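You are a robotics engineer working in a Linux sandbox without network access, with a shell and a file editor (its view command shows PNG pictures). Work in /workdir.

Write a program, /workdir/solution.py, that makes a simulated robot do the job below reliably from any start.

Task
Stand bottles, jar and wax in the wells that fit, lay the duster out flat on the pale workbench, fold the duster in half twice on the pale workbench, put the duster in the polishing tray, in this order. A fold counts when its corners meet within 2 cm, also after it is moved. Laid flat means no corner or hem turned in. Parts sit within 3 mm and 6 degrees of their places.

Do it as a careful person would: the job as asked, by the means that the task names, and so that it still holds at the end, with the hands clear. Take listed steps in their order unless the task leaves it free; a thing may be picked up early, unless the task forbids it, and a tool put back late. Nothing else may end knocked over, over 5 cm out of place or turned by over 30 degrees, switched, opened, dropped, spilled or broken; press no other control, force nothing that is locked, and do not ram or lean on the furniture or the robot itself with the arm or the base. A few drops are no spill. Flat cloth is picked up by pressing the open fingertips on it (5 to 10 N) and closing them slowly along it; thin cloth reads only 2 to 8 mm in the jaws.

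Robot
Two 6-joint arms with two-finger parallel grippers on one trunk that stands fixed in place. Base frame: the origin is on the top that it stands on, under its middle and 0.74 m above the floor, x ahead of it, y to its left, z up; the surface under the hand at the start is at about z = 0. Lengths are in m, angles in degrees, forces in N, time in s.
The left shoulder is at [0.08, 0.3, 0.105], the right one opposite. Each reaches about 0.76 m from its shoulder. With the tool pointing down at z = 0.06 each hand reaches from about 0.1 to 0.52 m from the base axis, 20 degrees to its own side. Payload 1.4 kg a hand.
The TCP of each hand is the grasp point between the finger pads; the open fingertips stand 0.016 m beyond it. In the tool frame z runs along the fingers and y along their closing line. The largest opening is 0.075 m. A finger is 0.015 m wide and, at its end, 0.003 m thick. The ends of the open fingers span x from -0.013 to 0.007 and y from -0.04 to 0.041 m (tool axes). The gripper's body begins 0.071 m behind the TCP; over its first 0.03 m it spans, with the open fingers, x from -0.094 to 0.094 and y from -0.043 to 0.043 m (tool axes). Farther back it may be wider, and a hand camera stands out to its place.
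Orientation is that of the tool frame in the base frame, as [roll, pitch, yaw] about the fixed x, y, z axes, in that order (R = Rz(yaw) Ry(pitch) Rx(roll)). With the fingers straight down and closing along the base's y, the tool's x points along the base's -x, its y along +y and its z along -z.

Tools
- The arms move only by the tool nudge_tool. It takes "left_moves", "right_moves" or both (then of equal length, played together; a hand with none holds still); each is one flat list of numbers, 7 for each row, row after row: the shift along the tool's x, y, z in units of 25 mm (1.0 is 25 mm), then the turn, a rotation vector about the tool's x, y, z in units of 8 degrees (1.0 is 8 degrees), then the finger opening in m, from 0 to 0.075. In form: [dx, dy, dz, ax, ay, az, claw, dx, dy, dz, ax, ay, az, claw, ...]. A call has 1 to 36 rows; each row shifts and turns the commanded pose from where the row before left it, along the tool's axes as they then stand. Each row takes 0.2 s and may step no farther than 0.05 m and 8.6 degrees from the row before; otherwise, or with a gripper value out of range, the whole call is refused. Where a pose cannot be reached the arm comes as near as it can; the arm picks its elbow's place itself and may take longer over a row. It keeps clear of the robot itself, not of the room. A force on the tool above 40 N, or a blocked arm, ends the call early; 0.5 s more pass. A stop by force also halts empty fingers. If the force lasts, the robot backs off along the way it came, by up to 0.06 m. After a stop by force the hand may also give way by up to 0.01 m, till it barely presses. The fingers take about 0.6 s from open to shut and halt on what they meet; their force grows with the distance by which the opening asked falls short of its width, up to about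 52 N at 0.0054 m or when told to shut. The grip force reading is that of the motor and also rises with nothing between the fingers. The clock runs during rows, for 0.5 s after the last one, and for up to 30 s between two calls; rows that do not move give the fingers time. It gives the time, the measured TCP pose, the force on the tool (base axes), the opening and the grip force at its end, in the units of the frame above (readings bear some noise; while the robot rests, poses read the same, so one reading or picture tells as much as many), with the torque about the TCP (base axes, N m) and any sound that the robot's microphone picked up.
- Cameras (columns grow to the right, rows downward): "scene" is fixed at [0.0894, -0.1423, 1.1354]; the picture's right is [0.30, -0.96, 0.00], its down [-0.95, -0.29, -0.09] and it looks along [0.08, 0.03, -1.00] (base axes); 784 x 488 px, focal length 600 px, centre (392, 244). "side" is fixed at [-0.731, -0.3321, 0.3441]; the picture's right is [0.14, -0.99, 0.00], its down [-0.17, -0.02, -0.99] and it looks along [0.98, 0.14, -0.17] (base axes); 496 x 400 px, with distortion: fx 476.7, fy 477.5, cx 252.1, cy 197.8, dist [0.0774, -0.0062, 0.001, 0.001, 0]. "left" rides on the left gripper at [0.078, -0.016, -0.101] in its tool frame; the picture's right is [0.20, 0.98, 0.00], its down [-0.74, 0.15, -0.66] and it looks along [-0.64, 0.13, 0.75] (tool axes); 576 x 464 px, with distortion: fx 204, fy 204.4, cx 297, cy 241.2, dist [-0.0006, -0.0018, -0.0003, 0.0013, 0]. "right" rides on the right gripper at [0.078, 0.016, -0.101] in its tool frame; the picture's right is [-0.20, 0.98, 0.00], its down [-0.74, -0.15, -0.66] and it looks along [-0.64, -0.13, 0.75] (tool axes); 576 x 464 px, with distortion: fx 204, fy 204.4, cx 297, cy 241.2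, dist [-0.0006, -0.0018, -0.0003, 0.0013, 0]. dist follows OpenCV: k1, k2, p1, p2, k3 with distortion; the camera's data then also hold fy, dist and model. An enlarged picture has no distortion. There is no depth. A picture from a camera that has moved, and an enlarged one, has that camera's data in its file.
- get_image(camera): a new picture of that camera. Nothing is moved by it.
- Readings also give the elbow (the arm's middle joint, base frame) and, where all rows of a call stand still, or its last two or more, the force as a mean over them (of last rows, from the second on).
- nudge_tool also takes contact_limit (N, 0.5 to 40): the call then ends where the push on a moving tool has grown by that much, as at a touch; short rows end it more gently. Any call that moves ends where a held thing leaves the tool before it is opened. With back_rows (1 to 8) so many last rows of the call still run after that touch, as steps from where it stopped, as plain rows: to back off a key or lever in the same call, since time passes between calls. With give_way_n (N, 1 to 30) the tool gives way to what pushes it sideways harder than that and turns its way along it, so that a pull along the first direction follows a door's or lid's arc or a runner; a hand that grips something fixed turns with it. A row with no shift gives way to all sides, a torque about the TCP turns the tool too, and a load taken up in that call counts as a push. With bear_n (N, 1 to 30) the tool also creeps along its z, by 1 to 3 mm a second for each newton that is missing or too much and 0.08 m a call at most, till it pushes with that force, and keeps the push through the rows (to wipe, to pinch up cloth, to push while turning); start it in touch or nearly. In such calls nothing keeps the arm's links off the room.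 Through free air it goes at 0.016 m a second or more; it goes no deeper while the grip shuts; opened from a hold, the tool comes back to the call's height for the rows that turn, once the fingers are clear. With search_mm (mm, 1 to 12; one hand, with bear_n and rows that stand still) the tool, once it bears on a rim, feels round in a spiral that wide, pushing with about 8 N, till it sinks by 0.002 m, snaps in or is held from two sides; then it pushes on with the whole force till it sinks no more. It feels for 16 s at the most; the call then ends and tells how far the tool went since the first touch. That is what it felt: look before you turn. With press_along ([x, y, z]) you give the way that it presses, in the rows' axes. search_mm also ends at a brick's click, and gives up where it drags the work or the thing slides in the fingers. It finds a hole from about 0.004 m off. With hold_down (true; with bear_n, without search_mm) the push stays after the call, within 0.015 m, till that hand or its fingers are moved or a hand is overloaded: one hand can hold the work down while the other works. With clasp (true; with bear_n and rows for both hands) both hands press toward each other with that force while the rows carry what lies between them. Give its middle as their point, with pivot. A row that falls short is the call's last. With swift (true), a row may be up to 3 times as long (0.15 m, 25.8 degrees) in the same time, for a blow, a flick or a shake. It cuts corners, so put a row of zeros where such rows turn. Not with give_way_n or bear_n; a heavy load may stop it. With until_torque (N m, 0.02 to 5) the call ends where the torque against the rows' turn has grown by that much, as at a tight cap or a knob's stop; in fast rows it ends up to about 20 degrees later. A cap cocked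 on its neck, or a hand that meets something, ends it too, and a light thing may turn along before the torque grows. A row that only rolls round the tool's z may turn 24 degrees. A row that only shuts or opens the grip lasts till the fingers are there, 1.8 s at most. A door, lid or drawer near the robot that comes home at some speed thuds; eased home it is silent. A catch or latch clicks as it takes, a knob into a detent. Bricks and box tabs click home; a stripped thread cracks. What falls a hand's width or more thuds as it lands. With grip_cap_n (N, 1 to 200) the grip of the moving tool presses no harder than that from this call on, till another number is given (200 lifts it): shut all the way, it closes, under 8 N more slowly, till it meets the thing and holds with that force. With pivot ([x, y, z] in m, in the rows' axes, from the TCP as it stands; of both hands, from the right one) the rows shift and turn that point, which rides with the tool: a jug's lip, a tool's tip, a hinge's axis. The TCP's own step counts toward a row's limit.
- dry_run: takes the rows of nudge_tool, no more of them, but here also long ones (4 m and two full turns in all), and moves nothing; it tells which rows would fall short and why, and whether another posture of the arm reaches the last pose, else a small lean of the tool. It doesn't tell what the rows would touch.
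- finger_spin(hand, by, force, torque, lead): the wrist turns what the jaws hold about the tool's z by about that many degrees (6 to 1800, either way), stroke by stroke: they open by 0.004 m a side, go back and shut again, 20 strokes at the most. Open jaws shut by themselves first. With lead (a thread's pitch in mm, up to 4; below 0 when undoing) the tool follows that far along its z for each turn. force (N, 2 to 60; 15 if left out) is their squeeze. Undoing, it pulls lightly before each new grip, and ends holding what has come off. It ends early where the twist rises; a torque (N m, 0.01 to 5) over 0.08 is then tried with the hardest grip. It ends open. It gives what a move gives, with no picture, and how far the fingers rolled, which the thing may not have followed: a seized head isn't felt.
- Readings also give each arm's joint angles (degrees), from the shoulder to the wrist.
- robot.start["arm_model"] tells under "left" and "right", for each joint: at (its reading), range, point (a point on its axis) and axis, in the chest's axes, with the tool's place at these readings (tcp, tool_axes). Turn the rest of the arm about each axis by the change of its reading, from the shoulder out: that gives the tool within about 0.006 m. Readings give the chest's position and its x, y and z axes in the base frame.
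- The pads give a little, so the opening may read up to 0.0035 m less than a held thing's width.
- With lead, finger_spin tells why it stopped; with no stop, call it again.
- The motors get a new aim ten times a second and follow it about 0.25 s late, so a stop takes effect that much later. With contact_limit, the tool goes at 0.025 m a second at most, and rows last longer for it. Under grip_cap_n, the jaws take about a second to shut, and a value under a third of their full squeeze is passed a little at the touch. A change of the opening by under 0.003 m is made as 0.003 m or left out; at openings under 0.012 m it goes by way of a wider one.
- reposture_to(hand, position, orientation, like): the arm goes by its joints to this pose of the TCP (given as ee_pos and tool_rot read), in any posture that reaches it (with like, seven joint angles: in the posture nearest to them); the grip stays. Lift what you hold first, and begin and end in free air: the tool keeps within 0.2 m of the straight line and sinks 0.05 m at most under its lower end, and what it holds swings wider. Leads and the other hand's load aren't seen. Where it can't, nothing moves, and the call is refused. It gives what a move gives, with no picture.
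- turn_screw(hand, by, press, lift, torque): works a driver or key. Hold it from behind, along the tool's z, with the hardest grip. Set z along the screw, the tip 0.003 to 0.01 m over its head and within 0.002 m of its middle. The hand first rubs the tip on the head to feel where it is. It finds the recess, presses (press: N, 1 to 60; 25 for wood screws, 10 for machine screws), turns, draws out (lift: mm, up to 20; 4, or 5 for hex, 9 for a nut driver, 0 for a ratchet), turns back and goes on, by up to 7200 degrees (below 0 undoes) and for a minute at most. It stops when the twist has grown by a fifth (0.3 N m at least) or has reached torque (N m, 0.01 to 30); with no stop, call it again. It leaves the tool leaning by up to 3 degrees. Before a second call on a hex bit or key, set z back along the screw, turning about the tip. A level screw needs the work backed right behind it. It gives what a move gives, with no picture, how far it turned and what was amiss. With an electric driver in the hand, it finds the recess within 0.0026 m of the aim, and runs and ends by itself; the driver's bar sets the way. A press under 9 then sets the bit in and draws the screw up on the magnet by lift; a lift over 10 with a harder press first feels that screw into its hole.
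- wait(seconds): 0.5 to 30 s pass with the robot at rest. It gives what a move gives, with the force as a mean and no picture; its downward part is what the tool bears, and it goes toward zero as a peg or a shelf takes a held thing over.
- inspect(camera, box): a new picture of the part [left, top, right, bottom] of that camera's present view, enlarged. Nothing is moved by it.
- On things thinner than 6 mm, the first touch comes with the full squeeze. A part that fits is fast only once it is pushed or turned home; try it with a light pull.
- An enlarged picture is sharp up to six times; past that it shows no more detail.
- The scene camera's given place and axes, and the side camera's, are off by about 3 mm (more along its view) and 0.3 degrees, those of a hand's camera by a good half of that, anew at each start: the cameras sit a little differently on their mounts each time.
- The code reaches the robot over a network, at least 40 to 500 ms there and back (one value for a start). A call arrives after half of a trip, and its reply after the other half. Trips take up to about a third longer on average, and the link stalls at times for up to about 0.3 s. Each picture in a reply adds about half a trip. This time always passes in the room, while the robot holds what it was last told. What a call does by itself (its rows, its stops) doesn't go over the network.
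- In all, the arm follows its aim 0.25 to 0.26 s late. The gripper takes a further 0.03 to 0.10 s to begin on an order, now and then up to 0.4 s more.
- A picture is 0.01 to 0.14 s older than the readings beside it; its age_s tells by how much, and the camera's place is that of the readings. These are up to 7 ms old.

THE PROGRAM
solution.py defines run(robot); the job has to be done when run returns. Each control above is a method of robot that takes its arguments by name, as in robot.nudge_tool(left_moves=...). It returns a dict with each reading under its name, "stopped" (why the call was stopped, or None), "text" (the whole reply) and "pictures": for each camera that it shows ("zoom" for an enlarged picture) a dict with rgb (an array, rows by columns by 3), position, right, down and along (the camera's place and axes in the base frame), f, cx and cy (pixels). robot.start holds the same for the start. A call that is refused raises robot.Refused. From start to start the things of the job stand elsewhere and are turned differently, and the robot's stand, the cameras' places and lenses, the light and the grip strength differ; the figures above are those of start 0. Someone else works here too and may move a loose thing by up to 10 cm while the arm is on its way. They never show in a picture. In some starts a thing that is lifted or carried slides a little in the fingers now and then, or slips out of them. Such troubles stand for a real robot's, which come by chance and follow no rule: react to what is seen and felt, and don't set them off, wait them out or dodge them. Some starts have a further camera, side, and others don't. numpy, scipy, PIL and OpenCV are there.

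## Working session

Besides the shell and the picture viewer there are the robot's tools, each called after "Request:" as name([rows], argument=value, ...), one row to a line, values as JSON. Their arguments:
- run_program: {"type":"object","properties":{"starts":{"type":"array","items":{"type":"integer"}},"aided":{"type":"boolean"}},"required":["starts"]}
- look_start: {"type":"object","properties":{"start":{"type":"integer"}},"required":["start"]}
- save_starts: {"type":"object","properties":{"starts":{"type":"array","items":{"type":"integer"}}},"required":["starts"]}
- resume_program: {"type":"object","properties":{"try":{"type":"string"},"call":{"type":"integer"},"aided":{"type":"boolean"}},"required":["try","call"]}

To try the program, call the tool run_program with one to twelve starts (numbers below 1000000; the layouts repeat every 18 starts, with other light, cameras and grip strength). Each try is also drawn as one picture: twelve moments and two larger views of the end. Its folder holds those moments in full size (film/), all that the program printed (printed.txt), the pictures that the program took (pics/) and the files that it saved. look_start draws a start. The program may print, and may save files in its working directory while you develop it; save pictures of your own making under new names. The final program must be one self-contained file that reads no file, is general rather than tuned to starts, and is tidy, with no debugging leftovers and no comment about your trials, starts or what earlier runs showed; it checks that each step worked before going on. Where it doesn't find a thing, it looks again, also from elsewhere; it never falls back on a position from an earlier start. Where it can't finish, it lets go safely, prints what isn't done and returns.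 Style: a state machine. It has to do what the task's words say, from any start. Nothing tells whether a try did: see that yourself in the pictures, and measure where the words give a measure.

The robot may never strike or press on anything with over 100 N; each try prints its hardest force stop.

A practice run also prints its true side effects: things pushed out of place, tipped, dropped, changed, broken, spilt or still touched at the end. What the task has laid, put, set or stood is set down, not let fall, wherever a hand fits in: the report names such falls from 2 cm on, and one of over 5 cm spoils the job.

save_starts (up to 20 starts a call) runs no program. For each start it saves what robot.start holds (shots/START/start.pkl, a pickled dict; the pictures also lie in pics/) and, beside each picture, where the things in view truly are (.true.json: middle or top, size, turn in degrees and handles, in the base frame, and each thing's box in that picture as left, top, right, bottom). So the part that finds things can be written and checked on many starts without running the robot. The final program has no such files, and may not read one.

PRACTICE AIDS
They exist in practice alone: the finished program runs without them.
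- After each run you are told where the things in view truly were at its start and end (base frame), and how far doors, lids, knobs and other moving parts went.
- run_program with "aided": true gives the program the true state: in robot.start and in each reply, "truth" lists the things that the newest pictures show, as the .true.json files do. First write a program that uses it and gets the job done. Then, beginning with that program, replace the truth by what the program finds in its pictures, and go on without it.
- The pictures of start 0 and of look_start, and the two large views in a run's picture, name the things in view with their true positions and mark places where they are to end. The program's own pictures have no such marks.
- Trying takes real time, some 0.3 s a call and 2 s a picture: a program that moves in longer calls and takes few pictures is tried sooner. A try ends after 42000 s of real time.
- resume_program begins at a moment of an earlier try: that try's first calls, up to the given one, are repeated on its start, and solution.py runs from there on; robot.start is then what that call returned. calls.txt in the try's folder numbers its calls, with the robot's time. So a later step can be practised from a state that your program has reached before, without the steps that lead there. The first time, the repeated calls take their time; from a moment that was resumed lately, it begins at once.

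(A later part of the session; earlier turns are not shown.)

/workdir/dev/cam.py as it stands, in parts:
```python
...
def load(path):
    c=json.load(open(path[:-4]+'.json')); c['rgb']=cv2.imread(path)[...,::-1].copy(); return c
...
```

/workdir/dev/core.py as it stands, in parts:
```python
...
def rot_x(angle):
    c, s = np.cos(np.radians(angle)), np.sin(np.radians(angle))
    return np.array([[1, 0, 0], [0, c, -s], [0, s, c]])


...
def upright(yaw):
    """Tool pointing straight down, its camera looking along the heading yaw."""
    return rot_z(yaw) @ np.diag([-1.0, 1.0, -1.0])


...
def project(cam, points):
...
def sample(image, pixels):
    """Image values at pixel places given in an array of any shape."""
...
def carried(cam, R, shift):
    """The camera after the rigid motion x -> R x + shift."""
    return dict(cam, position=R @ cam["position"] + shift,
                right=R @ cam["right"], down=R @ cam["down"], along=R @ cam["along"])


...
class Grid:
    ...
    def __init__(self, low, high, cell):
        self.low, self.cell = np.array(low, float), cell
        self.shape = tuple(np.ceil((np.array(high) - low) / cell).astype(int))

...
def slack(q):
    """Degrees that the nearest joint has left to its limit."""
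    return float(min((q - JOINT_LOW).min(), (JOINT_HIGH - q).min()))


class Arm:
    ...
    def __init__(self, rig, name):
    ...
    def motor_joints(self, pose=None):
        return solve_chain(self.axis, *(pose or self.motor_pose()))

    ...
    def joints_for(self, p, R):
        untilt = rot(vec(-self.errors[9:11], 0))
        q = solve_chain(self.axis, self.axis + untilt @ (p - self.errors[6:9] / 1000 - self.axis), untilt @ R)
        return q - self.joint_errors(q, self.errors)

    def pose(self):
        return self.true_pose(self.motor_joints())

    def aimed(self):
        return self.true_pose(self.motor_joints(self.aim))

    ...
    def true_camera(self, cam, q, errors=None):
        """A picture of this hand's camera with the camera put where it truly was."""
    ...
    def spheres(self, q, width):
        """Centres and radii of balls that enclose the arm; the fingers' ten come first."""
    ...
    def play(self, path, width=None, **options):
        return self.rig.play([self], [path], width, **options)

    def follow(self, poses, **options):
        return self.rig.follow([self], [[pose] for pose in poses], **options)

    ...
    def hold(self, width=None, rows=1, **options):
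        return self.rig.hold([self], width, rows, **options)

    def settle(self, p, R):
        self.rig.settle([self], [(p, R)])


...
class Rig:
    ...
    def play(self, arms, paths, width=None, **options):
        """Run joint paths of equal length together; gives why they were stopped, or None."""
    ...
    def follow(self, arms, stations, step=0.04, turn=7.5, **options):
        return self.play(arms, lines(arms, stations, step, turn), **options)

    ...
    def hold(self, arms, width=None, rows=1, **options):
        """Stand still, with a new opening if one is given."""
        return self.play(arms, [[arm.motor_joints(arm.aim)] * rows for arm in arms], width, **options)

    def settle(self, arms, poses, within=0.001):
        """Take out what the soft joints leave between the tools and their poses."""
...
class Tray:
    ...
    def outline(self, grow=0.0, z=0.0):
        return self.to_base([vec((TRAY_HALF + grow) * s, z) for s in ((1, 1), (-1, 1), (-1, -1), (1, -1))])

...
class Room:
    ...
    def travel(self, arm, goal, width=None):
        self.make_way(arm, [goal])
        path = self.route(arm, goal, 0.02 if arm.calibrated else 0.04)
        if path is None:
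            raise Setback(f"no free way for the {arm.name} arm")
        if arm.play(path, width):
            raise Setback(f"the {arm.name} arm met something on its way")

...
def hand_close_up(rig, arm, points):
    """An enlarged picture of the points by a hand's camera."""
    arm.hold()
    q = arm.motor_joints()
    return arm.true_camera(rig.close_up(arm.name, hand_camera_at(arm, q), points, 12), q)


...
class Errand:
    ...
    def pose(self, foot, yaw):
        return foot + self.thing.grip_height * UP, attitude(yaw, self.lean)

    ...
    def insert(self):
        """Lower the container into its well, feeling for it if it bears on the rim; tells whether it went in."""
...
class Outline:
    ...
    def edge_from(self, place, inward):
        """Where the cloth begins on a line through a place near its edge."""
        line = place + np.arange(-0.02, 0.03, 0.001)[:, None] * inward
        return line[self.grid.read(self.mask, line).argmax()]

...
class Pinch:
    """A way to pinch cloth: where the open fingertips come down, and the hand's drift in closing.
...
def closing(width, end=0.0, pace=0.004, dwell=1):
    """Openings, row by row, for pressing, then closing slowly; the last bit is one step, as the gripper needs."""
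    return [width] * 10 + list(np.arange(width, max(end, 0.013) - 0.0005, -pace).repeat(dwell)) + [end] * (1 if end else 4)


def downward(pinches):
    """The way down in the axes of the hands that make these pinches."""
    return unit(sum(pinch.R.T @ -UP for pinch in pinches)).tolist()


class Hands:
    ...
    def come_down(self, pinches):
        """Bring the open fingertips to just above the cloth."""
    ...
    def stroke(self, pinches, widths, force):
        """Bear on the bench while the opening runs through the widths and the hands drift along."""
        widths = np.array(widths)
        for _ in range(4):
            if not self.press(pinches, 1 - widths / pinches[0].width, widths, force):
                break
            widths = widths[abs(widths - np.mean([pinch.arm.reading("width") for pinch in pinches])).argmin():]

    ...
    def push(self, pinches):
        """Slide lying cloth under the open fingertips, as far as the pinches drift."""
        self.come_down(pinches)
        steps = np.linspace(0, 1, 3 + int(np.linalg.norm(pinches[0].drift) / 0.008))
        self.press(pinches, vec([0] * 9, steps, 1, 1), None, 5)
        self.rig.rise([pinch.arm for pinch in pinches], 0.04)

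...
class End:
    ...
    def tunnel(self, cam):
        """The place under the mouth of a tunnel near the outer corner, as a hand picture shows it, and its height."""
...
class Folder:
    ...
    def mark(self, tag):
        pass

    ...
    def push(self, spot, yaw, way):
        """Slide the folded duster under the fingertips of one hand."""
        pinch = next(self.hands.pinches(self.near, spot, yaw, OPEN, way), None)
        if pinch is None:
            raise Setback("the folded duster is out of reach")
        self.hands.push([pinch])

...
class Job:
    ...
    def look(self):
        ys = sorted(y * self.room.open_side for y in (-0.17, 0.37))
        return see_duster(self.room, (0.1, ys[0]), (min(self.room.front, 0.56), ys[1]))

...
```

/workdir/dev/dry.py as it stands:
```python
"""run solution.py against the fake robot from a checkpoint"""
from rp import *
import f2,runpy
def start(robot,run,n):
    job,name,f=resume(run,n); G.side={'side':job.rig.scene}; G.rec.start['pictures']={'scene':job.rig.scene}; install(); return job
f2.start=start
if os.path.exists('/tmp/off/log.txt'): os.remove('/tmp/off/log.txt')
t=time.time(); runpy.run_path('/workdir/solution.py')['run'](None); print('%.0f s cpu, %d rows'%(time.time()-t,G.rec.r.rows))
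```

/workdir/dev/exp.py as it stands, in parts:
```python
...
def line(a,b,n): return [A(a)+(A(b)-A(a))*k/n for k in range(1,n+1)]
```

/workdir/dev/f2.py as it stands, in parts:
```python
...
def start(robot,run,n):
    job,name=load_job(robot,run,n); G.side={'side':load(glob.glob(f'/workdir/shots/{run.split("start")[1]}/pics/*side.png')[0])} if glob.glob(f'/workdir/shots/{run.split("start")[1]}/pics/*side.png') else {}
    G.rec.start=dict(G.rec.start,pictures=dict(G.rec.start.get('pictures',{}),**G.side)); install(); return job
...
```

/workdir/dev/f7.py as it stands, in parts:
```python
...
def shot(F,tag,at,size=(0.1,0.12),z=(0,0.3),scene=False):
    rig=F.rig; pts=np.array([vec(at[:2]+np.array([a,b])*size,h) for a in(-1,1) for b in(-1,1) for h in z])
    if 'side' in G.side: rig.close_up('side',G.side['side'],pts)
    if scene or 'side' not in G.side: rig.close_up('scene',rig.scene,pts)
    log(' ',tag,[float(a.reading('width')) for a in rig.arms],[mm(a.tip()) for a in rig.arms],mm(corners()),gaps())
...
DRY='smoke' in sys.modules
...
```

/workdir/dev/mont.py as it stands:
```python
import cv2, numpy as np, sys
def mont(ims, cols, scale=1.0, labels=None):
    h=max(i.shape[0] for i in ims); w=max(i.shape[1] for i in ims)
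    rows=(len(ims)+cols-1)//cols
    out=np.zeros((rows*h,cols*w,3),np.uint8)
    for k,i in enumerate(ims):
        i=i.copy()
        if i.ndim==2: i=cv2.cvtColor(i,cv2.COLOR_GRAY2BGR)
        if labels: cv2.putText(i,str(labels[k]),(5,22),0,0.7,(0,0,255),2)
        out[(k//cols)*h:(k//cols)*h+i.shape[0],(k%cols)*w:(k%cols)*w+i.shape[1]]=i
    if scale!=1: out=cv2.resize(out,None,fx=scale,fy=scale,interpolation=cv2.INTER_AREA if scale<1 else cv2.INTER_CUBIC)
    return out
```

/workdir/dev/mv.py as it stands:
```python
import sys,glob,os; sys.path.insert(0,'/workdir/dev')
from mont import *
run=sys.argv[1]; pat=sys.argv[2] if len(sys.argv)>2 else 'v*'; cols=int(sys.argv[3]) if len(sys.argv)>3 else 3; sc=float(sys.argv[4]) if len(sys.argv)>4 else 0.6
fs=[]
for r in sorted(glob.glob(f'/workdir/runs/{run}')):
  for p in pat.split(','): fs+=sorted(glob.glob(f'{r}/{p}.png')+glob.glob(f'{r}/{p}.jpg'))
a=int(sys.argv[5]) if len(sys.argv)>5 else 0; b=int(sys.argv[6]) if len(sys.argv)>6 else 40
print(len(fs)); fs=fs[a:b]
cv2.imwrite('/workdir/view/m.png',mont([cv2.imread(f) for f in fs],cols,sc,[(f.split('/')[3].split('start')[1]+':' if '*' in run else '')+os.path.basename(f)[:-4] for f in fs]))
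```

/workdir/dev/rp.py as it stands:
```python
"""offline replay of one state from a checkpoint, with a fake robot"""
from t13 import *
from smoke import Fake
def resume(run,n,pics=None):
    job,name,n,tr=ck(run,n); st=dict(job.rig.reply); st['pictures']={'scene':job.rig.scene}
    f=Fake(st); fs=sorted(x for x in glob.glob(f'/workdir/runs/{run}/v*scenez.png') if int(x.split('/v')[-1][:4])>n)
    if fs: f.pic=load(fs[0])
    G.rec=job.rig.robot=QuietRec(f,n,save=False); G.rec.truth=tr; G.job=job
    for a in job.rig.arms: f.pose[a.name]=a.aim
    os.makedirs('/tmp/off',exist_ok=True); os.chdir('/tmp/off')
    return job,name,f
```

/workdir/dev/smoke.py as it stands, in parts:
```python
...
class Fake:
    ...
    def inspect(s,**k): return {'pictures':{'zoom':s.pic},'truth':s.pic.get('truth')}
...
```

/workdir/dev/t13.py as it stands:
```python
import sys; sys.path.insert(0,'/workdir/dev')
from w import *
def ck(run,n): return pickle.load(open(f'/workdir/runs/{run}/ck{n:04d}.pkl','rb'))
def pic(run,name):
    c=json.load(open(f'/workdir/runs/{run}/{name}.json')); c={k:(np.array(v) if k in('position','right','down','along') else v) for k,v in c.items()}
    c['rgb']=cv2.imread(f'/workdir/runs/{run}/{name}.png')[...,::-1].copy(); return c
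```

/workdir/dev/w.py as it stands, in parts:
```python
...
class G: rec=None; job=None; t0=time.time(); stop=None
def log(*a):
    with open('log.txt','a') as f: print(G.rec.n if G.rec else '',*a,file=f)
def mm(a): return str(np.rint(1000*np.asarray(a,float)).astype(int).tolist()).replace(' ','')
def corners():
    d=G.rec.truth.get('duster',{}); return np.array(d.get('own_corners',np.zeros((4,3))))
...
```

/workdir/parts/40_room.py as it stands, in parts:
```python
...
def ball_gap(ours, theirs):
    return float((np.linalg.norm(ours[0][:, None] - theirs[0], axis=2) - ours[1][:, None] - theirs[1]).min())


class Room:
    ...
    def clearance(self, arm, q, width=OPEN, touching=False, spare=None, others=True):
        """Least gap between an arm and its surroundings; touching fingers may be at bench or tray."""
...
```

View /workdir/view/m.png

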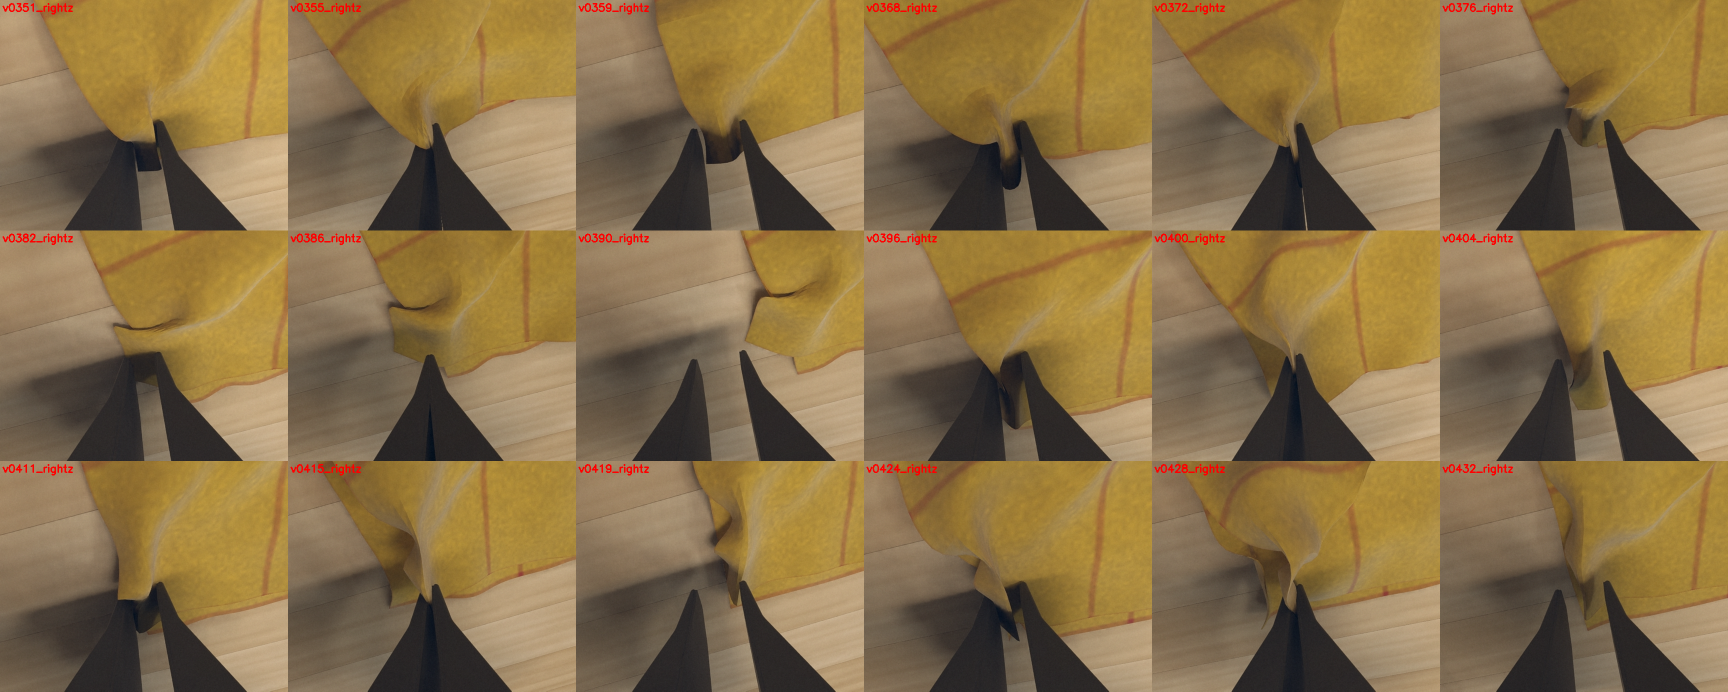

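```bash
cd /workdir; cut -c1-200 runs/106_start9/log.txt; python3 dev/mv.py 106_start9 'v0347*,v0349*,v0384*,v0386*' 4 0.7
```

```text
333 see [[374,205,1],[373,-152,1],[374,-155,4],[374,199,6]] 0.51 top 0.006 share 0.50 [176,356,176,355] stray 4 whole 1 [357, 360, 7, 4, 351, 354]
333 push [('[291,126]', '[-10,90]', -90, 0)]
341 see [[365,291,1],[366,-65,1],[368,-68,4],[365,286,6]] 0.53 top 0.006 share 0.50 [356,173,355,176] stray 4 whole 1 [356, 359, 7, 4, 351, 354]
347   stroked [0.0749, 0.0426] ['[294,341,203]', '[315,-53,-1]'] [[366,287,1],[347,-68,1],[348,-71,2],[366,282,6]] [355, 358, 7, 3, 350, 353]
349   left [0.0749, 0.0454] ['[294,341,203]', '[312,-55,43]'] [[366,287,1],[363,-67,1],[362,-70,4],[366,282,6]] [354, 357, 7, 4, 349, 352]
349 scoop [323,-67] gather 7
349    slack [(32, '10'), (34, '11')]
356     before 0.0394 [322,-75,28] [[366,287,1],[363,-67,1],[362,-70,4],[366,282,6]]
361     in 0.0394 [321,-38,17] [[366,287,1],[364,-59,1],[360,-63,8],[366,282,6]]
366     shut 0.0 [324,-51,12] [[366,287,1],[370,-63,1],[366,-67,9],[366,282,6]]
369     up 0.0 [323,-51,48] [[366,287,1],[370,-63,1],[366,-67,9],[366,282,6]]
370   up [0.0749, 0.0] ['[293,341,203]', '[323,-51,48]'] [[366,287,1],[370,-63,1],[366,-67,9],[366,282,6]] [350, 354, 7, 9, 345, 349]
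376 see [[367,271,1],[368,-86,1],[367,-89,7],[368,265,6]] 0.53 top 0.007 share 0.50 [356,174,356,174] stray 3 whole 1 [357, 360, 7, 6, 351, 354]
384   stroked [0.0749, 0.0374] ['[293,341,203]', '[315,-74,0]'] [[367,267,1],[347,-89,1],[341,-92,2],[368,261,6]] [356, 359, 7, 6, 350, 354]
386   left [0.0749, 0.0378] ['[293,341,203]', '[309,-74,44]'] [[367,267,1],[361,-87,1],[351,-91,2],[368,261,6]] [354, 358, 7, 10, 348, 352]
386 scoop [322,-87] gather 10
386    slack [(31, '-5'), (33, '11')]
392     before 0.0406 [322,-95,28] [[367,267,1],[361,-87,1],[351,-91,2],[368,261,6]]
397     in 0.0406 [322,-59,16] [[367,267,1],[363,-83,1],[360,-86,4],[368,261,6]]
402     shut 0.0019 [324,-71,12] [[367,267,1],[362,-82,1],[366,-80,25],[368,261,6]]
405     up 0.0019 [322,-72,46] [[367,267,1],[362,-82,37],[364,-79,62],[367,261,5]]
406   up [0.0749, 0.0019] ['[293,341,203]', '[322,-72,46]'] [[367,267,1],[362,-82,37],[364,-79,62],[367,261,5]] [350, 351, 7, 25, 344, 344]
418 M1 [209,-87] 0.0019 [[360,262,1],[359,-90,4],[364,-87,29],[361,255,6]]
418    poses [['yaw   0 roll -10 lean   0', 'yaw   0 roll  50 lean   0'], ['yaw   0 roll -21 lean   0', 'yaw   0 roll  35 lean   0'], ['yaw   0 roll -36 lean   0', 'yaw   0 roll  20 lean   0'], ['yaw 
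421   raised [0.0019, 0.0019] ['[206,-174,156]', '[323,-174,163]'] [[340,78,1],[353,-195,153],[360,-166,183],[341,71,5]] [312, 305, 8, 42, 304, 297]
421 ye 74
421    poses [['yaw   0 roll -59 lean   0', 'yaw   1 roll   5 lean  10'], ['yaw   0 roll -58 lean   0', 'yaw   0 roll   3 lean   6'], ['yaw   0 roll -54 lean   0', 'yaw   0 roll   0 lean  -1'], ['yaw 
423   arc [0.0019, 0.0019] ['[207,-31,125]', '[322,-30,129]'] [[340,78,1],[351,-56,129],[361,-22,146],[341,71,5]] [185, 177, 8, 39, 177, 170]
425   low [0.0019, 0.0019] ['[207,46,30]', '[323,45,35]'] [[340,78,1],[365,33,36],[365,53,51],[341,72,5]] [62, 61, 7, 24, 55, 55]
427   laid [0.0019, 0.0019] ['[208,56,7]', '[324,56,14]'] [[333,80,1],[364,47,20],[365,66,24],[334,73,2]] [49, 41, 7, 19, 43, 38]
429   released [0.0301, 0.0294] ['[205,112,53]', '[327,110,56]'] [[337,87,1],[361,63,21],[363,91,13],[337,81,2]] [39, 28, 6, 29, 35, 29]
433 see [[337,87,1],[361,63,21],[363,91,13],[337,81,2]] 0.28 top 0.024 share 0.26 [176,192,206,151] stray 14 whole 1 [39, 28, 6, 29, 35, 29]
4
```

View /workdir/view/m.png

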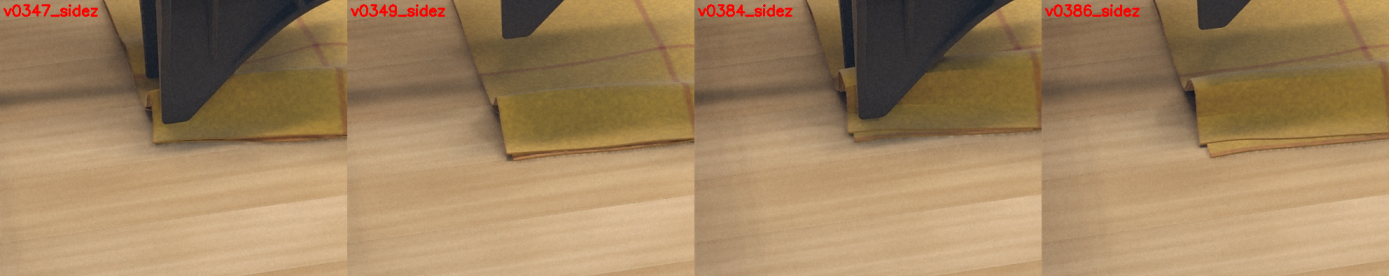

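```bash
cd /workdir; sed -n 1,119p parts/40_room.py; cat > /tmp/k3.py <<'E'
from rp import *
job,name,f=resume('085_start9',330); F=job.folder; room=job.room; s=F.side
xc=0.37
for T,w in((55,.04),(62,.04),(62,.03),(68,.03)):
    R=upright(0)@rot_x(-T*s); out=[]
    qs=[F.far.joints_for(vec(xc-0.04,d*s,z)+np.sign(R[2,1])*R[:,1]*k/2-R@FINGERTIP,R) for d,z,k in((0.021,0.003,w),(0.021,0.012,0),(-0.035,0.035,w))]
    print('T',T,'w',w,'slack',[int(slack(q)) for q in qs],'clear',mm([room.clearance(F.far,q,k,touching=True,others=False) for q,k in zip(qs,(w,0,w))]))
    for L in(0,20,30,35,40):
        row=[]
        for D in(.04,.05,.06,.07,.08,.1):
            p=Pinch(F.near,vec(xc-0.062,D*s),-90*s,L,0.044); q=F.near.joints_for(*p.pose(0.002))
            row.append(min(ball_gap(F.near.spheres(q,0.044),F.far.spheres(g,k)) for g,k in zip(qs,(w,0,w))))
        print('   L',L,mm(row),'slack',int(slack(q)),'clear',mm(room.clearance(F.near,q,0.044,touching=True,others=False)))
E
dev/py /tmp/k3.py
```

```text
# ------------------------------------------------------------------- the room

RAISED = [(-35, 75, 60), (-10, 70, 70), (-25, 105, 70), (-10, 35, 65), (20, 45, 70), (-25, 55, 65)]
BACK_LIMIT, FRONT_LIMIT, SIDE_LIMIT, CLUTTER_TOP, OVERHEAD = -0.17, 0.72, 0.43, 0.28, 0.9


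def yellower_than_wood(rgb, bench):
    """How much yellower each cell is than the wood among the bench's cells: cloth is more so, grey things are less."""
    yellow, wood = tints(rgb, 0.7)[2], 0.3
    for window in (0.2, 0.1):
        wood = np.median(np.append(yellow[bench & (abs(yellow - wood) < window)], wood))
    return yellow - wood


def prism_gap(level_gap, z, top):
    return np.hypot(level_gap, np.maximum(z - top, 0))


def ball_gap(ours, theirs):
    return float((np.linalg.norm(ours[0][:, None] - theirs[0], axis=2) - ours[1][:, None] - theirs[1]).min())


class Room:
    """What the arms must keep clear of, and the ways round it."""

    def __init__(self, rig, tray):
        self.rig, self.tray = rig, tray
        self.grid = Grid([-0.25, -1.0], [0.8, 1.0], 0.005)
        self.bare, self.overseen = np.zeros((2, *self.grid.shape), bool)
        self.clutter_gap = np.ones(self.grid.shape)
        self.front, self.open_side = FRONT_LIMIT, 0

    def survey(self, cam):
        """Note what a picture shows of the bench: its bare parts, its front edge and the clutter at its sides."""
        rgb, seen = self.grid.picture(cam)
        x, y = np.moveaxis(self.grid.places(), -1, 0)
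        seen &= np.hypot(x - cam["position"][0], y - cam["position"][1]) < 2.2 * cam["position"][2]
        bench = seen & (self.bare if self.bare.any() else x < 0.45)
        if bench.sum() < 1000:
            return
        bare = ndimage.binary_opening(seen & (yellower_than_wood(rgb, bench) > -0.085), iterations=2)
        overhead = cam["position"][2] > OVERHEAD
        self.overseen |= seen & overhead
        self.bare |= bare & (overhead | ~self.overseen | (abs(y) > SIDE_LIMIT))
        shares = self.bare[:, abs(y[0]) < SIDE_LIMIT].mean(1)
        self.front = float(x[(x[:, 0] > 0.4) & (shares < 0.3) | (x[:, 0] > FRONT_LIMIT), 0][0]) - 0.012
        clutter = ~self.bare & (abs(y) > SIDE_LIMIT + 0.07) & (x < self.front - 0.03)
        self.clutter_gap = ndimage.distance_transform_edt(~ndimage.binary_opening(clutter)) * self.grid.cell

    def clearance(self, arm, q, width=OPEN, touching=False, spare=None, others=True):
        """Least gap between an arm and its surroundings; touching fingers may be at bench or tray."""
        centres, radii = arm.spheres(q, width)
        x, y, z = centres.T
        low = np.minimum(z, prism_gap(self.tray.gap(centres), z, RIM_TOP))
        low[:4] += touching
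        gaps = [low, x - BACK_LIMIT, FRONT_LIMIT - x, np.hypot(x, y) - 0.045,
                prism_gap(self.grid.read(self.clutter_gap, centres), z, CLUTTER_TOP)]
        gaps += [SIDE_LIMIT - side * y for side in (1, -1) if side != self.open_side]
        gaps += [prism_gap(np.maximum(np.hypot(x - t.foot[0], y - t.foot[1]) - t.radius, 0), z, t.foot[2] + t.height)
                 for t in self.tray.containers if t.foot is not None and t is not spare]
        for other in self.rig.arms:
            mount = prism_gap(np.maximum(np.hypot(x - other.axis[0], y - other.axis[1]) - 0.05, 0), z, 0.14)
            plate = np.linalg.norm(np.maximum(abs(centres[:, :2] - other.axis[:2]) - [0.04, 0.1], 0), axis=1)
            gaps += [np.minimum(mount, prism_gap(plate, z, 0.02)) + (np.arange(len(z)) > 19)]
            if others and other is not arm:
                theirs, sizes = other.resting_spheres()
                gaps.append((np.linalg.norm(centres[:, None] - theirs, axis=2) - sizes).min(1) - 0.02)
        wrist_ahead = (chain(arm.axis, q)[2][3] - arm.axis)[:2] @ toward(q[0])
        return float(min((np.min(gaps, 0) - radii).min(), wrist_ahead - 0.005))

    def route(self, arm, goal, margin):
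        """A joint path to the goal that keeps its distance, by way of raised postures if need be."""
        if not arm.fell_short:
            arm.aim = arm.motor_pose()
        start = arm.motor_joints(arm.aim)
        margin = min(margin, *(self.clearance(arm, q, arm.width) - 0.004 for q in (start, goal)))
        leaving, arriving = ([vec(q[0], *posture, 0, q[5]) for posture in RAISED] for q in (start, goal))
        ahead = [vec(bearing, *posture, 0, 0) for bearing in (-20 * arm.side, 0) for posture in RAISED]
        ways = [[]] + [[q] for q in leaving + arriving + ahead] + [[a, b] for a in leaving for b in arriving]
        ways += [[a, b, c] for a, c in zip(leaving, arriving) for b in ahead]
        ways += [[arm.joints_for(*arm.raised(0.06)), *way] for way in ways[:25]]
        legs = {}

        def leg(a, b):
            key = a.tobytes() + b.tobytes()
            if key not in legs:
                path = arm.sweep(a, b)
                legs[key] = path if all(self.clearance(arm, q, arm.width) >= margin for q in path) else None
            return legs[key]

        for stops in sorted(([start, *way, goal] for way in ways), key=lambda s: abs(np.diff(s, axis=0))[:, :5].sum()):
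            if all(leg(a, b) for a, b in zip(stops, stops[1:])):
                return [q for a, b in zip(stops, stops[1:]) for q in leg(a, b)]
        return None

    def travel(self, arm, goal, width=None):
        self.make_way(arm, [goal])
        path = self.route(arm, goal, 0.02 if arm.calibrated else 0.04)
        if path is None:
            raise Setback(f"no free way for the {arm.name} arm")
        if arm.play(path, width):
            raise Setback(f"the {arm.name} arm met something on its way")

    def make_way(self, arm, path, gap=0.05):
        """Send the other arm off if it stands near a path of this one."""
        other = self.rig.other(arm)
        taken = [np.concatenate(part) for part in zip(*(arm.spheres(q, OPEN) for q in path))]
        if ball_gap(taken, other.resting_spheres()) < gap and not other.holding:
            self.stand_aside(other, lambda q: max(gap + 0.03 - ball_gap(taken, other.spheres(q, OPEN)), 0))

    def hidden(self, arm, q, points):
        """Which points the arm hides from the scene camera."""
        centres, radii = arm.spheres(q, arm.width)
        eye = self.rig.scene["position"]
        rays = (points - eye) / np.linalg.norm(points - eye, axis=1, keepdims=True)
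        return (np.linalg.norm(np.cross(rays[:, None], centres - eye), axis=2) < radii + 0.02).any(1)

    def clear_view(self, points):
        """Take the arms out of the scene camera's view of the points; one that is hemmed in waits for the other."""
T 55 w 0.04 slack [37, 36, 32] clear [8,17,40]
   L 0 [-30,-25,-27,-20,-23,-18] slack 29 clear 37
   L 20 [-23,-19,-14,-9,-1,14] slack 44 clear 38
   L 30 [-17,-9,0,8,16,30] slack 40 clear 35
   L 35 [-12,-3,6,15,24,38] slack 37 clear 31
   L 40 [-8,2,12,20,28,46] slack 34 clear 18
T 62 w 0.04 slack [31, 30, 26] clear [2,11,34]
   L 0 [-22,-25,-24,-24,-22,-16] slack 29 clear 37
   L 20 [-21,-13,-8,-1,7,18] slack 44 clear 38
   L 30 [-12,-2,6,14,21,35] slack 40 clear 35
   L 35 [-7,3,10,18,27,43] slack 37 clear 31
   L 40 [-1,7,15,23,32,51] slack 34 clear 18
T 62 w 0.03 slack [31, 30, 25] clear [2,11,34]
   L 0 [-24,-24,-20,-24,-18,-6] slack 29 clear 37
   L 20 [-12,-5,2,8,16,28] slack 44 clear 38
   L 30 [-4,5,14,23,30,44] slack 40 clear 35
   L 35 [-1,9,18,27,35,52] slack 37 clear 31
   L 40 [1,11,21,31,40,58] slack 34 clear 18
T 68 w 0.03 slack [26, 25, 20] clear [-3,3,29]
   L 0 [-21,-21,-21,-19,-11,-2] slack 29 clear 37
   L 20 [-8,0,8,15,20,32] slack 44 clear 38
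   L 30 [0,9,17,25,33,48] slack 40 clear 35
   L 35 [2,12,22,29,38,56] slack 37 clear 31
   L 40 [5,14,24,34,42,61] slack 34 clear 18
```

```bash
cd /workdir; cp -r parts parts_old12
cat > dev/f9.py <<'E'
from f7 import *
def hold_tent(F,end,D,inset,step,w1,lean=40,force=8):
    arm,H=F.near,F.hands; spot=end.outline.edge_from(end.outer+D*end.inward-0.002*end.along,-end.along)-(inset+OPEN/2)*end.along
    P=lambda lean:Pinch(arm,spot,end.yaw-90*F.side,lean,OPEN,-OPEN/2*end.along,step); p=P(0); log('tent',mm([D,inset,step,w1]),mm(spot))
    H.come_down([p]); H.stroke([p],closing(OPEN,w1,0.004),force); share=1-w1/OPEN
    q,R=arm.aimed(); z=(q+R@FINGERTIP)[2]; leans=list(np.linspace(0,lean,9)[1:])+[lean]*3
    r=arm.play([arm.joints_for(*P(l).pose(z+0.004*np.sin(np.radians(l)),share)) for l in leans],bear_n=6,press_along=downward([P(lean/2)]),hold_down=True)
    arm.holding=True; log('   leaned',r,mm(arm.tip()),mm(corners())); return P,share
def spat(F,end,place,depth,z,w,tilt=60):
    R=upright(end.yaw)@rot_x(-tilt*F.side); return vec(place+depth*end.inward,z)+np.sign(R[2,1])*R[:,1]*w/2-R@FINGERTIP,R
def look_in(F,end,w=0.03):
    arm=F.far; F.room.travel(arm,arm.joints_for(*spat(F,end,end.outer+0.01*end.along,-0.035,0.035,w)),w)
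    return end.tunnel(hand_close_up(F.rig,arm,[vec(end.outer-inset*end.along,z) for inset in(-0.012,0.1) for z in(-0.018,0.034)]))
def unhold(F,P,share,lean=40):
    arm=F.near; arm.follow([P(lean).pose(0.03,share)],step=0.012); arm.follow([P(lean).pose(0.07,share)],step=0.02); arm.holding=False
def enter(F,end,mouth,W=0.03,depth=0.02):
    arm=F.far; pose=lambda d,z,w=W:spat(F,end,mouth,d,z,w)
    arm.follow([pose(-0.02,0.012),pose(-0.014,0.003)],step=0.012); arm.settle(*pose(-0.014,0.003)); r=arm.follow([pose(depth,0.003)],step=0.006); log('   entered',r); F.mark('in')
    ws=vec(np.arange(W-0.005,0.0125,-0.005),0,0,0); arm.play([arm.joints_for(*pose(depth,0.003+0.3*(W-w),w)) for w in ws],ws); arm.hold(rows=2,grip_cap_n=40); arm.hold(grip_cap_n=200); arm.holding=True
    return pose
def back_off(F,end):
    arm=F.far; arm.follow([spat(F,end,end.outer,-0.12,0.06,0.03)])
E
cat > solution.py <<'E'
import sys; sys.path.insert(0,'/workdir/dev')
import f2,os
from f9 import *
def run(robot):
    job=f2.start(robot,'085_start9',330); job.folder.__init__(job.hands); F=job.folder
    o=job.look(); F.push(o.middle,-90*F.side,vec(STRIP_END,0)-End(o,F.side).outer)
    if DRY: G.rec.r.pic=carried(G.rec.r.pic,np.eye(3),vec(-0.005,0.153,0))
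    end=End(job.look(),F.side)
    for v in((0.072,0.012,0,0.04),(0.072,-0.005,0.003,0.035)):
        P,share=hold_tent(F,end,*v); mouth,h=look_in(F,end); shot(F,'held',end.outer+[-0.03,0.04],(0.05,0.07),(0,0.04))
        if v[1]>0: back_off(F,end); unhold(F,P,share); F.far.hold(); G.rec.inspect(camera='right',box=[180,110,420,290]); log('   sprung',mm(corners()))
    if DRY: mouth=end.outer-0.04*end.along
    pose=enter(F,end,mouth); unhold(F,P,share); F.mark('shut'); F.far.follow([pose(0.02,0.04,0)],step=0.01); F.mark('shut')
E
dev/py dev/dry.py 2>&1 | tail -5; cut -c1-150 /tmp/off/log.txt | head -30
```

```text
1 s cpu, 248 rows
333 see [[374,205,1],[373,-152,1],[374,-155,4],[374,199,6]] 0.51 top 0.006 share 0.50 [353,176,356,176] stray 5 whole 1 [357, 360, 7, 4, 351, 354]
333 push [('[291,25]', '[-9,152]', -90, 0)]
343 see [[374,205,1],[373,-152,1],[374,-155,4],[374,199,6]] 0.51 top 0.006 share 0.50 [353,176,356,176] stray 3 whole 0 [357, 360, 7, 4, 351, 354]
343 tent [72,12,0,40] [323,73]
348    leaned None [306,73,10] [[374,205,1],[373,-152,1],[374,-155,4],[374,199,6]]
351   tunnel [322,4] h 0 outer [373,1] [[374,205,1],[373,-152,1],[374,-155,4],[374,199,6]]
352   held [0.04, 0.03] ['[306,73,10]', '[383,-27,48]'] [[374,205,1],[373,-152,1],[374,-155,4],[374,199,6]] [357, 360, 7, 4, 351, 354]
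357    sprung [[374,205,1],[373,-152,1],[374,-155,4],[374,199,6]]
357 tent [72,-5,3,35] [340,73]
362    leaned None [320,73,10] [[374,205,1],[373,-152,1],[374,-155,4],[374,199,6]]
365   tunnel [322,4] h 0 outer [373,1] [[374,205,1],[373,-152,1],[374,-155,4],[374,199,6]]
366   held [0.035, 0.03] ['[320,73,10]', '[383,-27,48]'] [[374,205,1],[373,-152,1],[374,-155,4],[374,199,6]] [357, 360, 7, 4, 351, 354]
368    entered None
370     in [0.035, 0.03] [333,28,16] [[374,205,1],[373,-152,1],[374,-155,4],[374,199,6]]
377     shut [0.035, 0.0019] [333,21,12] [[374,205,1],[373,-152,1],[374,-155,4],[374,199,6]]
380     shut [0.035, 0.0019] [333,21,40] [[374,205,1],[373,-152,1],[374,-155,4],[374,199,6]]
```

Request:
resume_program(try="085_start9", call=330, aided=true)

```text
start 9: the program ran to its end; ended at 715 s after 57 calls; force stops 0; side effects: none; picture: runs/110_start9/film.png
truly, at the start (base frame, m): polishing tray middle [0.243, -0.012, 0.014], turned 29.0 degrees; shellac bottle middle [0.284, 0.028, 0.054], turned 29.0 degrees; oil bottle middle [0.244, -0.119, 0.046], turned 29.0 degrees; pumice jar middle [0.323, -0.065, 0.034], turned 29.0 degrees; wax stick middle [0.201, -0.029, 0.044], turned 29.0 degrees; duster middle [0.294, 0.571, 0.017], its own corners [[0.241, 0.458, 0.001], [0.215, 0.587, 0.001], [0.411, 0.645, 0.001], [0.406, 0.59, 0.001]], 27% lying open; pale workbench top [0.16, 0.345, 0.0], turned -90.0 degrees; polishing tray top [0.26, -0.043, 0.006], turned 29.0 degrees
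truly, at the end (base frame, m): polishing tray middle [0.279, -0.295, 0.014], turned 90.0 degrees; shellac bottle middle [0.162, -0.38, 0.054], turned 61.0 degrees; oil bottle middle [0.162, -0.325, 0.046], turned 78.0 degrees; pumice jar middle [0.162, -0.265, 0.034], turned 86.0 degrees; wax stick middle [0.162, -0.205, 0.044], turned 97.0 degrees; duster middle [0.288, 0.168, 0.003], its own corners [[0.37, 0.345, 0.001], [0.347, -0.004, 0.001], [0.379, 0.014, 0.001], [0.37, 0.339, 0.004]], 47% lying open; pale workbench top [0.16, 0.345, 0.0], turned -90.0 degrees; polishing tray top [0.315, -0.295, 0.006], turned 90.0 degrees
```

```bash
cd /workdir; cut -c1-180 runs/110_start9/log.txt; python3 dev/mv.py 110_start9 'v*right*,v*side*' 5 0.6
```

```text
333 see [[374,205,1],[373,-152,1],[374,-155,4],[374,199,6]] 0.51 top 0.006 share 0.50 [177,354,175,354] stray 3 whole 1 [357, 360, 7, 4, 351, 354]
333 push [('[291,25]', '[-9,152]', -90, 0)]
343 see [[369,349,1],[367,-4,1],[368,-6,5],[369,344,6]] 0.52 top 0.006 share 0.49 [175,351,176,351] stray 4 whole 1 [353, 355, 7, 4, 348, 350]
343 tent [72,12,0,40] [322,68]
349    leaned None [310,64,6] [[371,345,1],[350,-2,1],[356,-3,5],[370,340,4]]
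352   tunnel [317,-9] h 16 outer [373,-4] [[371,345,1],[349,-3,1],[355,-3,5],[370,340,4]]
353   held [0.0384, 0.0298] ['[310,64,6]', '[382,-31,47]'] [[371,345,1],[349,-3,1],[355,-3,5],[370,340,4]] [348, 348, 5, 7, 343, 343]
358    sprung [[371,345,1],[348,-3,1],[364,10,5],[370,338,4]]
358 tent [72,-5,3,35] [339,68]
366    leaned None [328,68,6] [[370,345,1],[352,-4,1],[380,18,1],[370,339,4]]
369   tunnel [328,-10] h 3 outer [373,-4] [[370,345,1],[351,-3,1],[379,18,1],[370,339,4]]
370   held [0.0346, 0.0298] ['[324,68,6]', '[382,-30,53]'] [[371,345,1],[351,-2,1],[379,18,1],[370,339,4]] [347, 327, 6, 34, 341, 321]
373    entered None
375     in [0.0355, 0.0298] [328,17,16] [[371,345,1],[348,5,1],[377,21,1],[370,339,4]]
382     shut [0.0355, 0.0] [330,10,11] [[370,345,1],[347,-4,1],[378,15,1],[370,339,4]]
386     shut [0.0355, 0.0] [329,10,37] [[370,345,1],[347,-4,1],[379,14,1],[370,339,4]]
10
```

View /workdir/view/m.png

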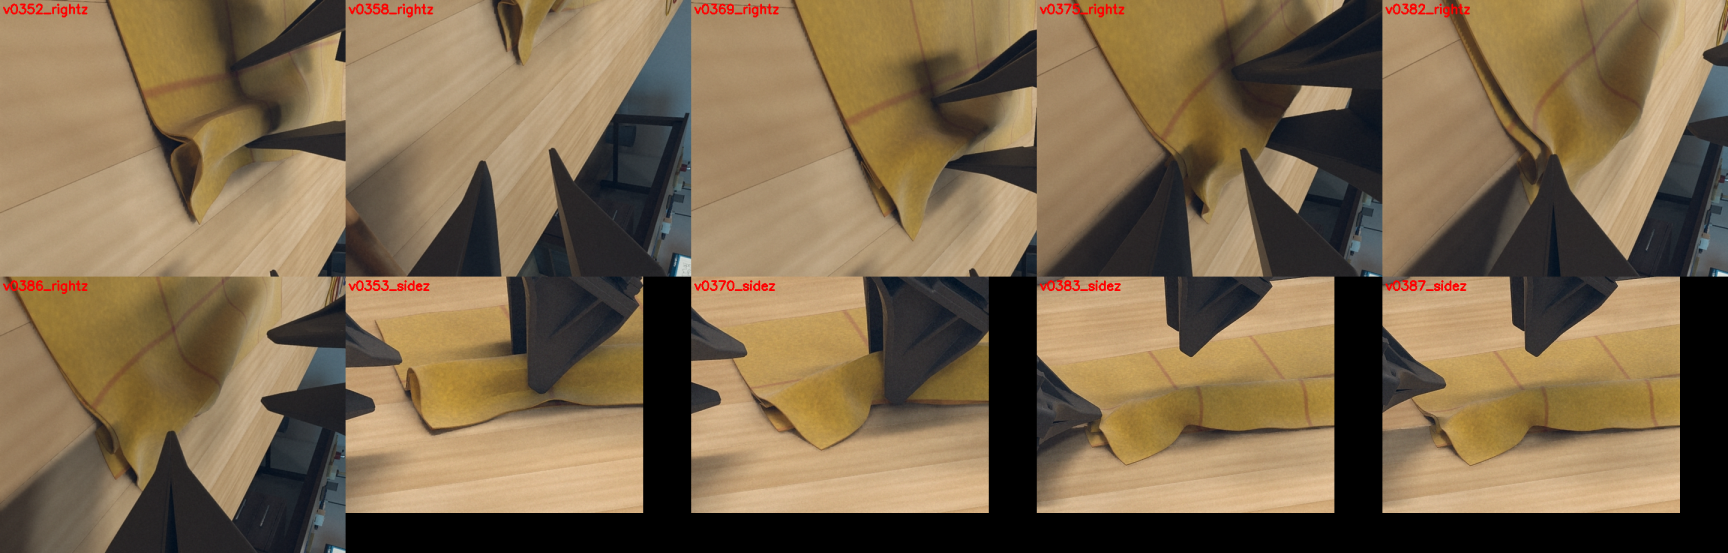

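```bash
cd /workdir; cat > /tmp/k4.py <<'E'
from rp import *
import sys
job,name,f=resume('085_start9',330); F=job.folder; arm=F.far
ims=[]
for run,n,c in eval(sys.argv[1]):
    J=json.load(open(f'/workdir/runs/{run}_start9/v0{n}_rightz.json')); cam=load(f'/workdir/runs/{run}_start9/v0{n}_rightz.png')
    job.rig.reply=J['r']; cam=arm.true_camera(cam,arm.motor_joints()); print(mm(cam['position']))
    insets, heights = np.arange(-0.012, 0.1, 0.0002), np.arange(-0.018, 0.04, 0.0002)
    feet = vec(c) - insets[:, None] * vec(1,0)
    wall = np.dstack(np.broadcast_arrays(feet[:, :1], feet[:, 1:], heights))
    im=sample(cam['rgb'],project(cam,wall)).transpose(1,0,2)[::-1,::-1,::-1].copy(); im=np.clip(255*(im/255.)**0.7,0,255).astype(np.uint8)
    for k in range(0,101,10): u=int((0.1-k/1000)/0.0002); cv2.line(im,(u,283),(u,290),(255,0,0),1); cv2.putText(im,str(k),(u-8,280),0,0.35,(255,0,0))
    for h in(0,10,20,30): v=int((0.04-h/1000)/0.0002); cv2.line(im,(0,v),(12,v),(255,0,0),1)
    ims+= [im,cv2.resize(cam['rgb'][...,::-1],None,fx=290/cam['rgb'].shape[0],fy=290/cam['rgb'].shape[0])]
from mont import mont
cv2.imwrite('/workdir/view/m.png',mont(ims,2,1.3))
E
dev/py /tmp/k4.py "[(110,352,(0.373,-0.004))]"
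```

```text
[299,-125,119]
```

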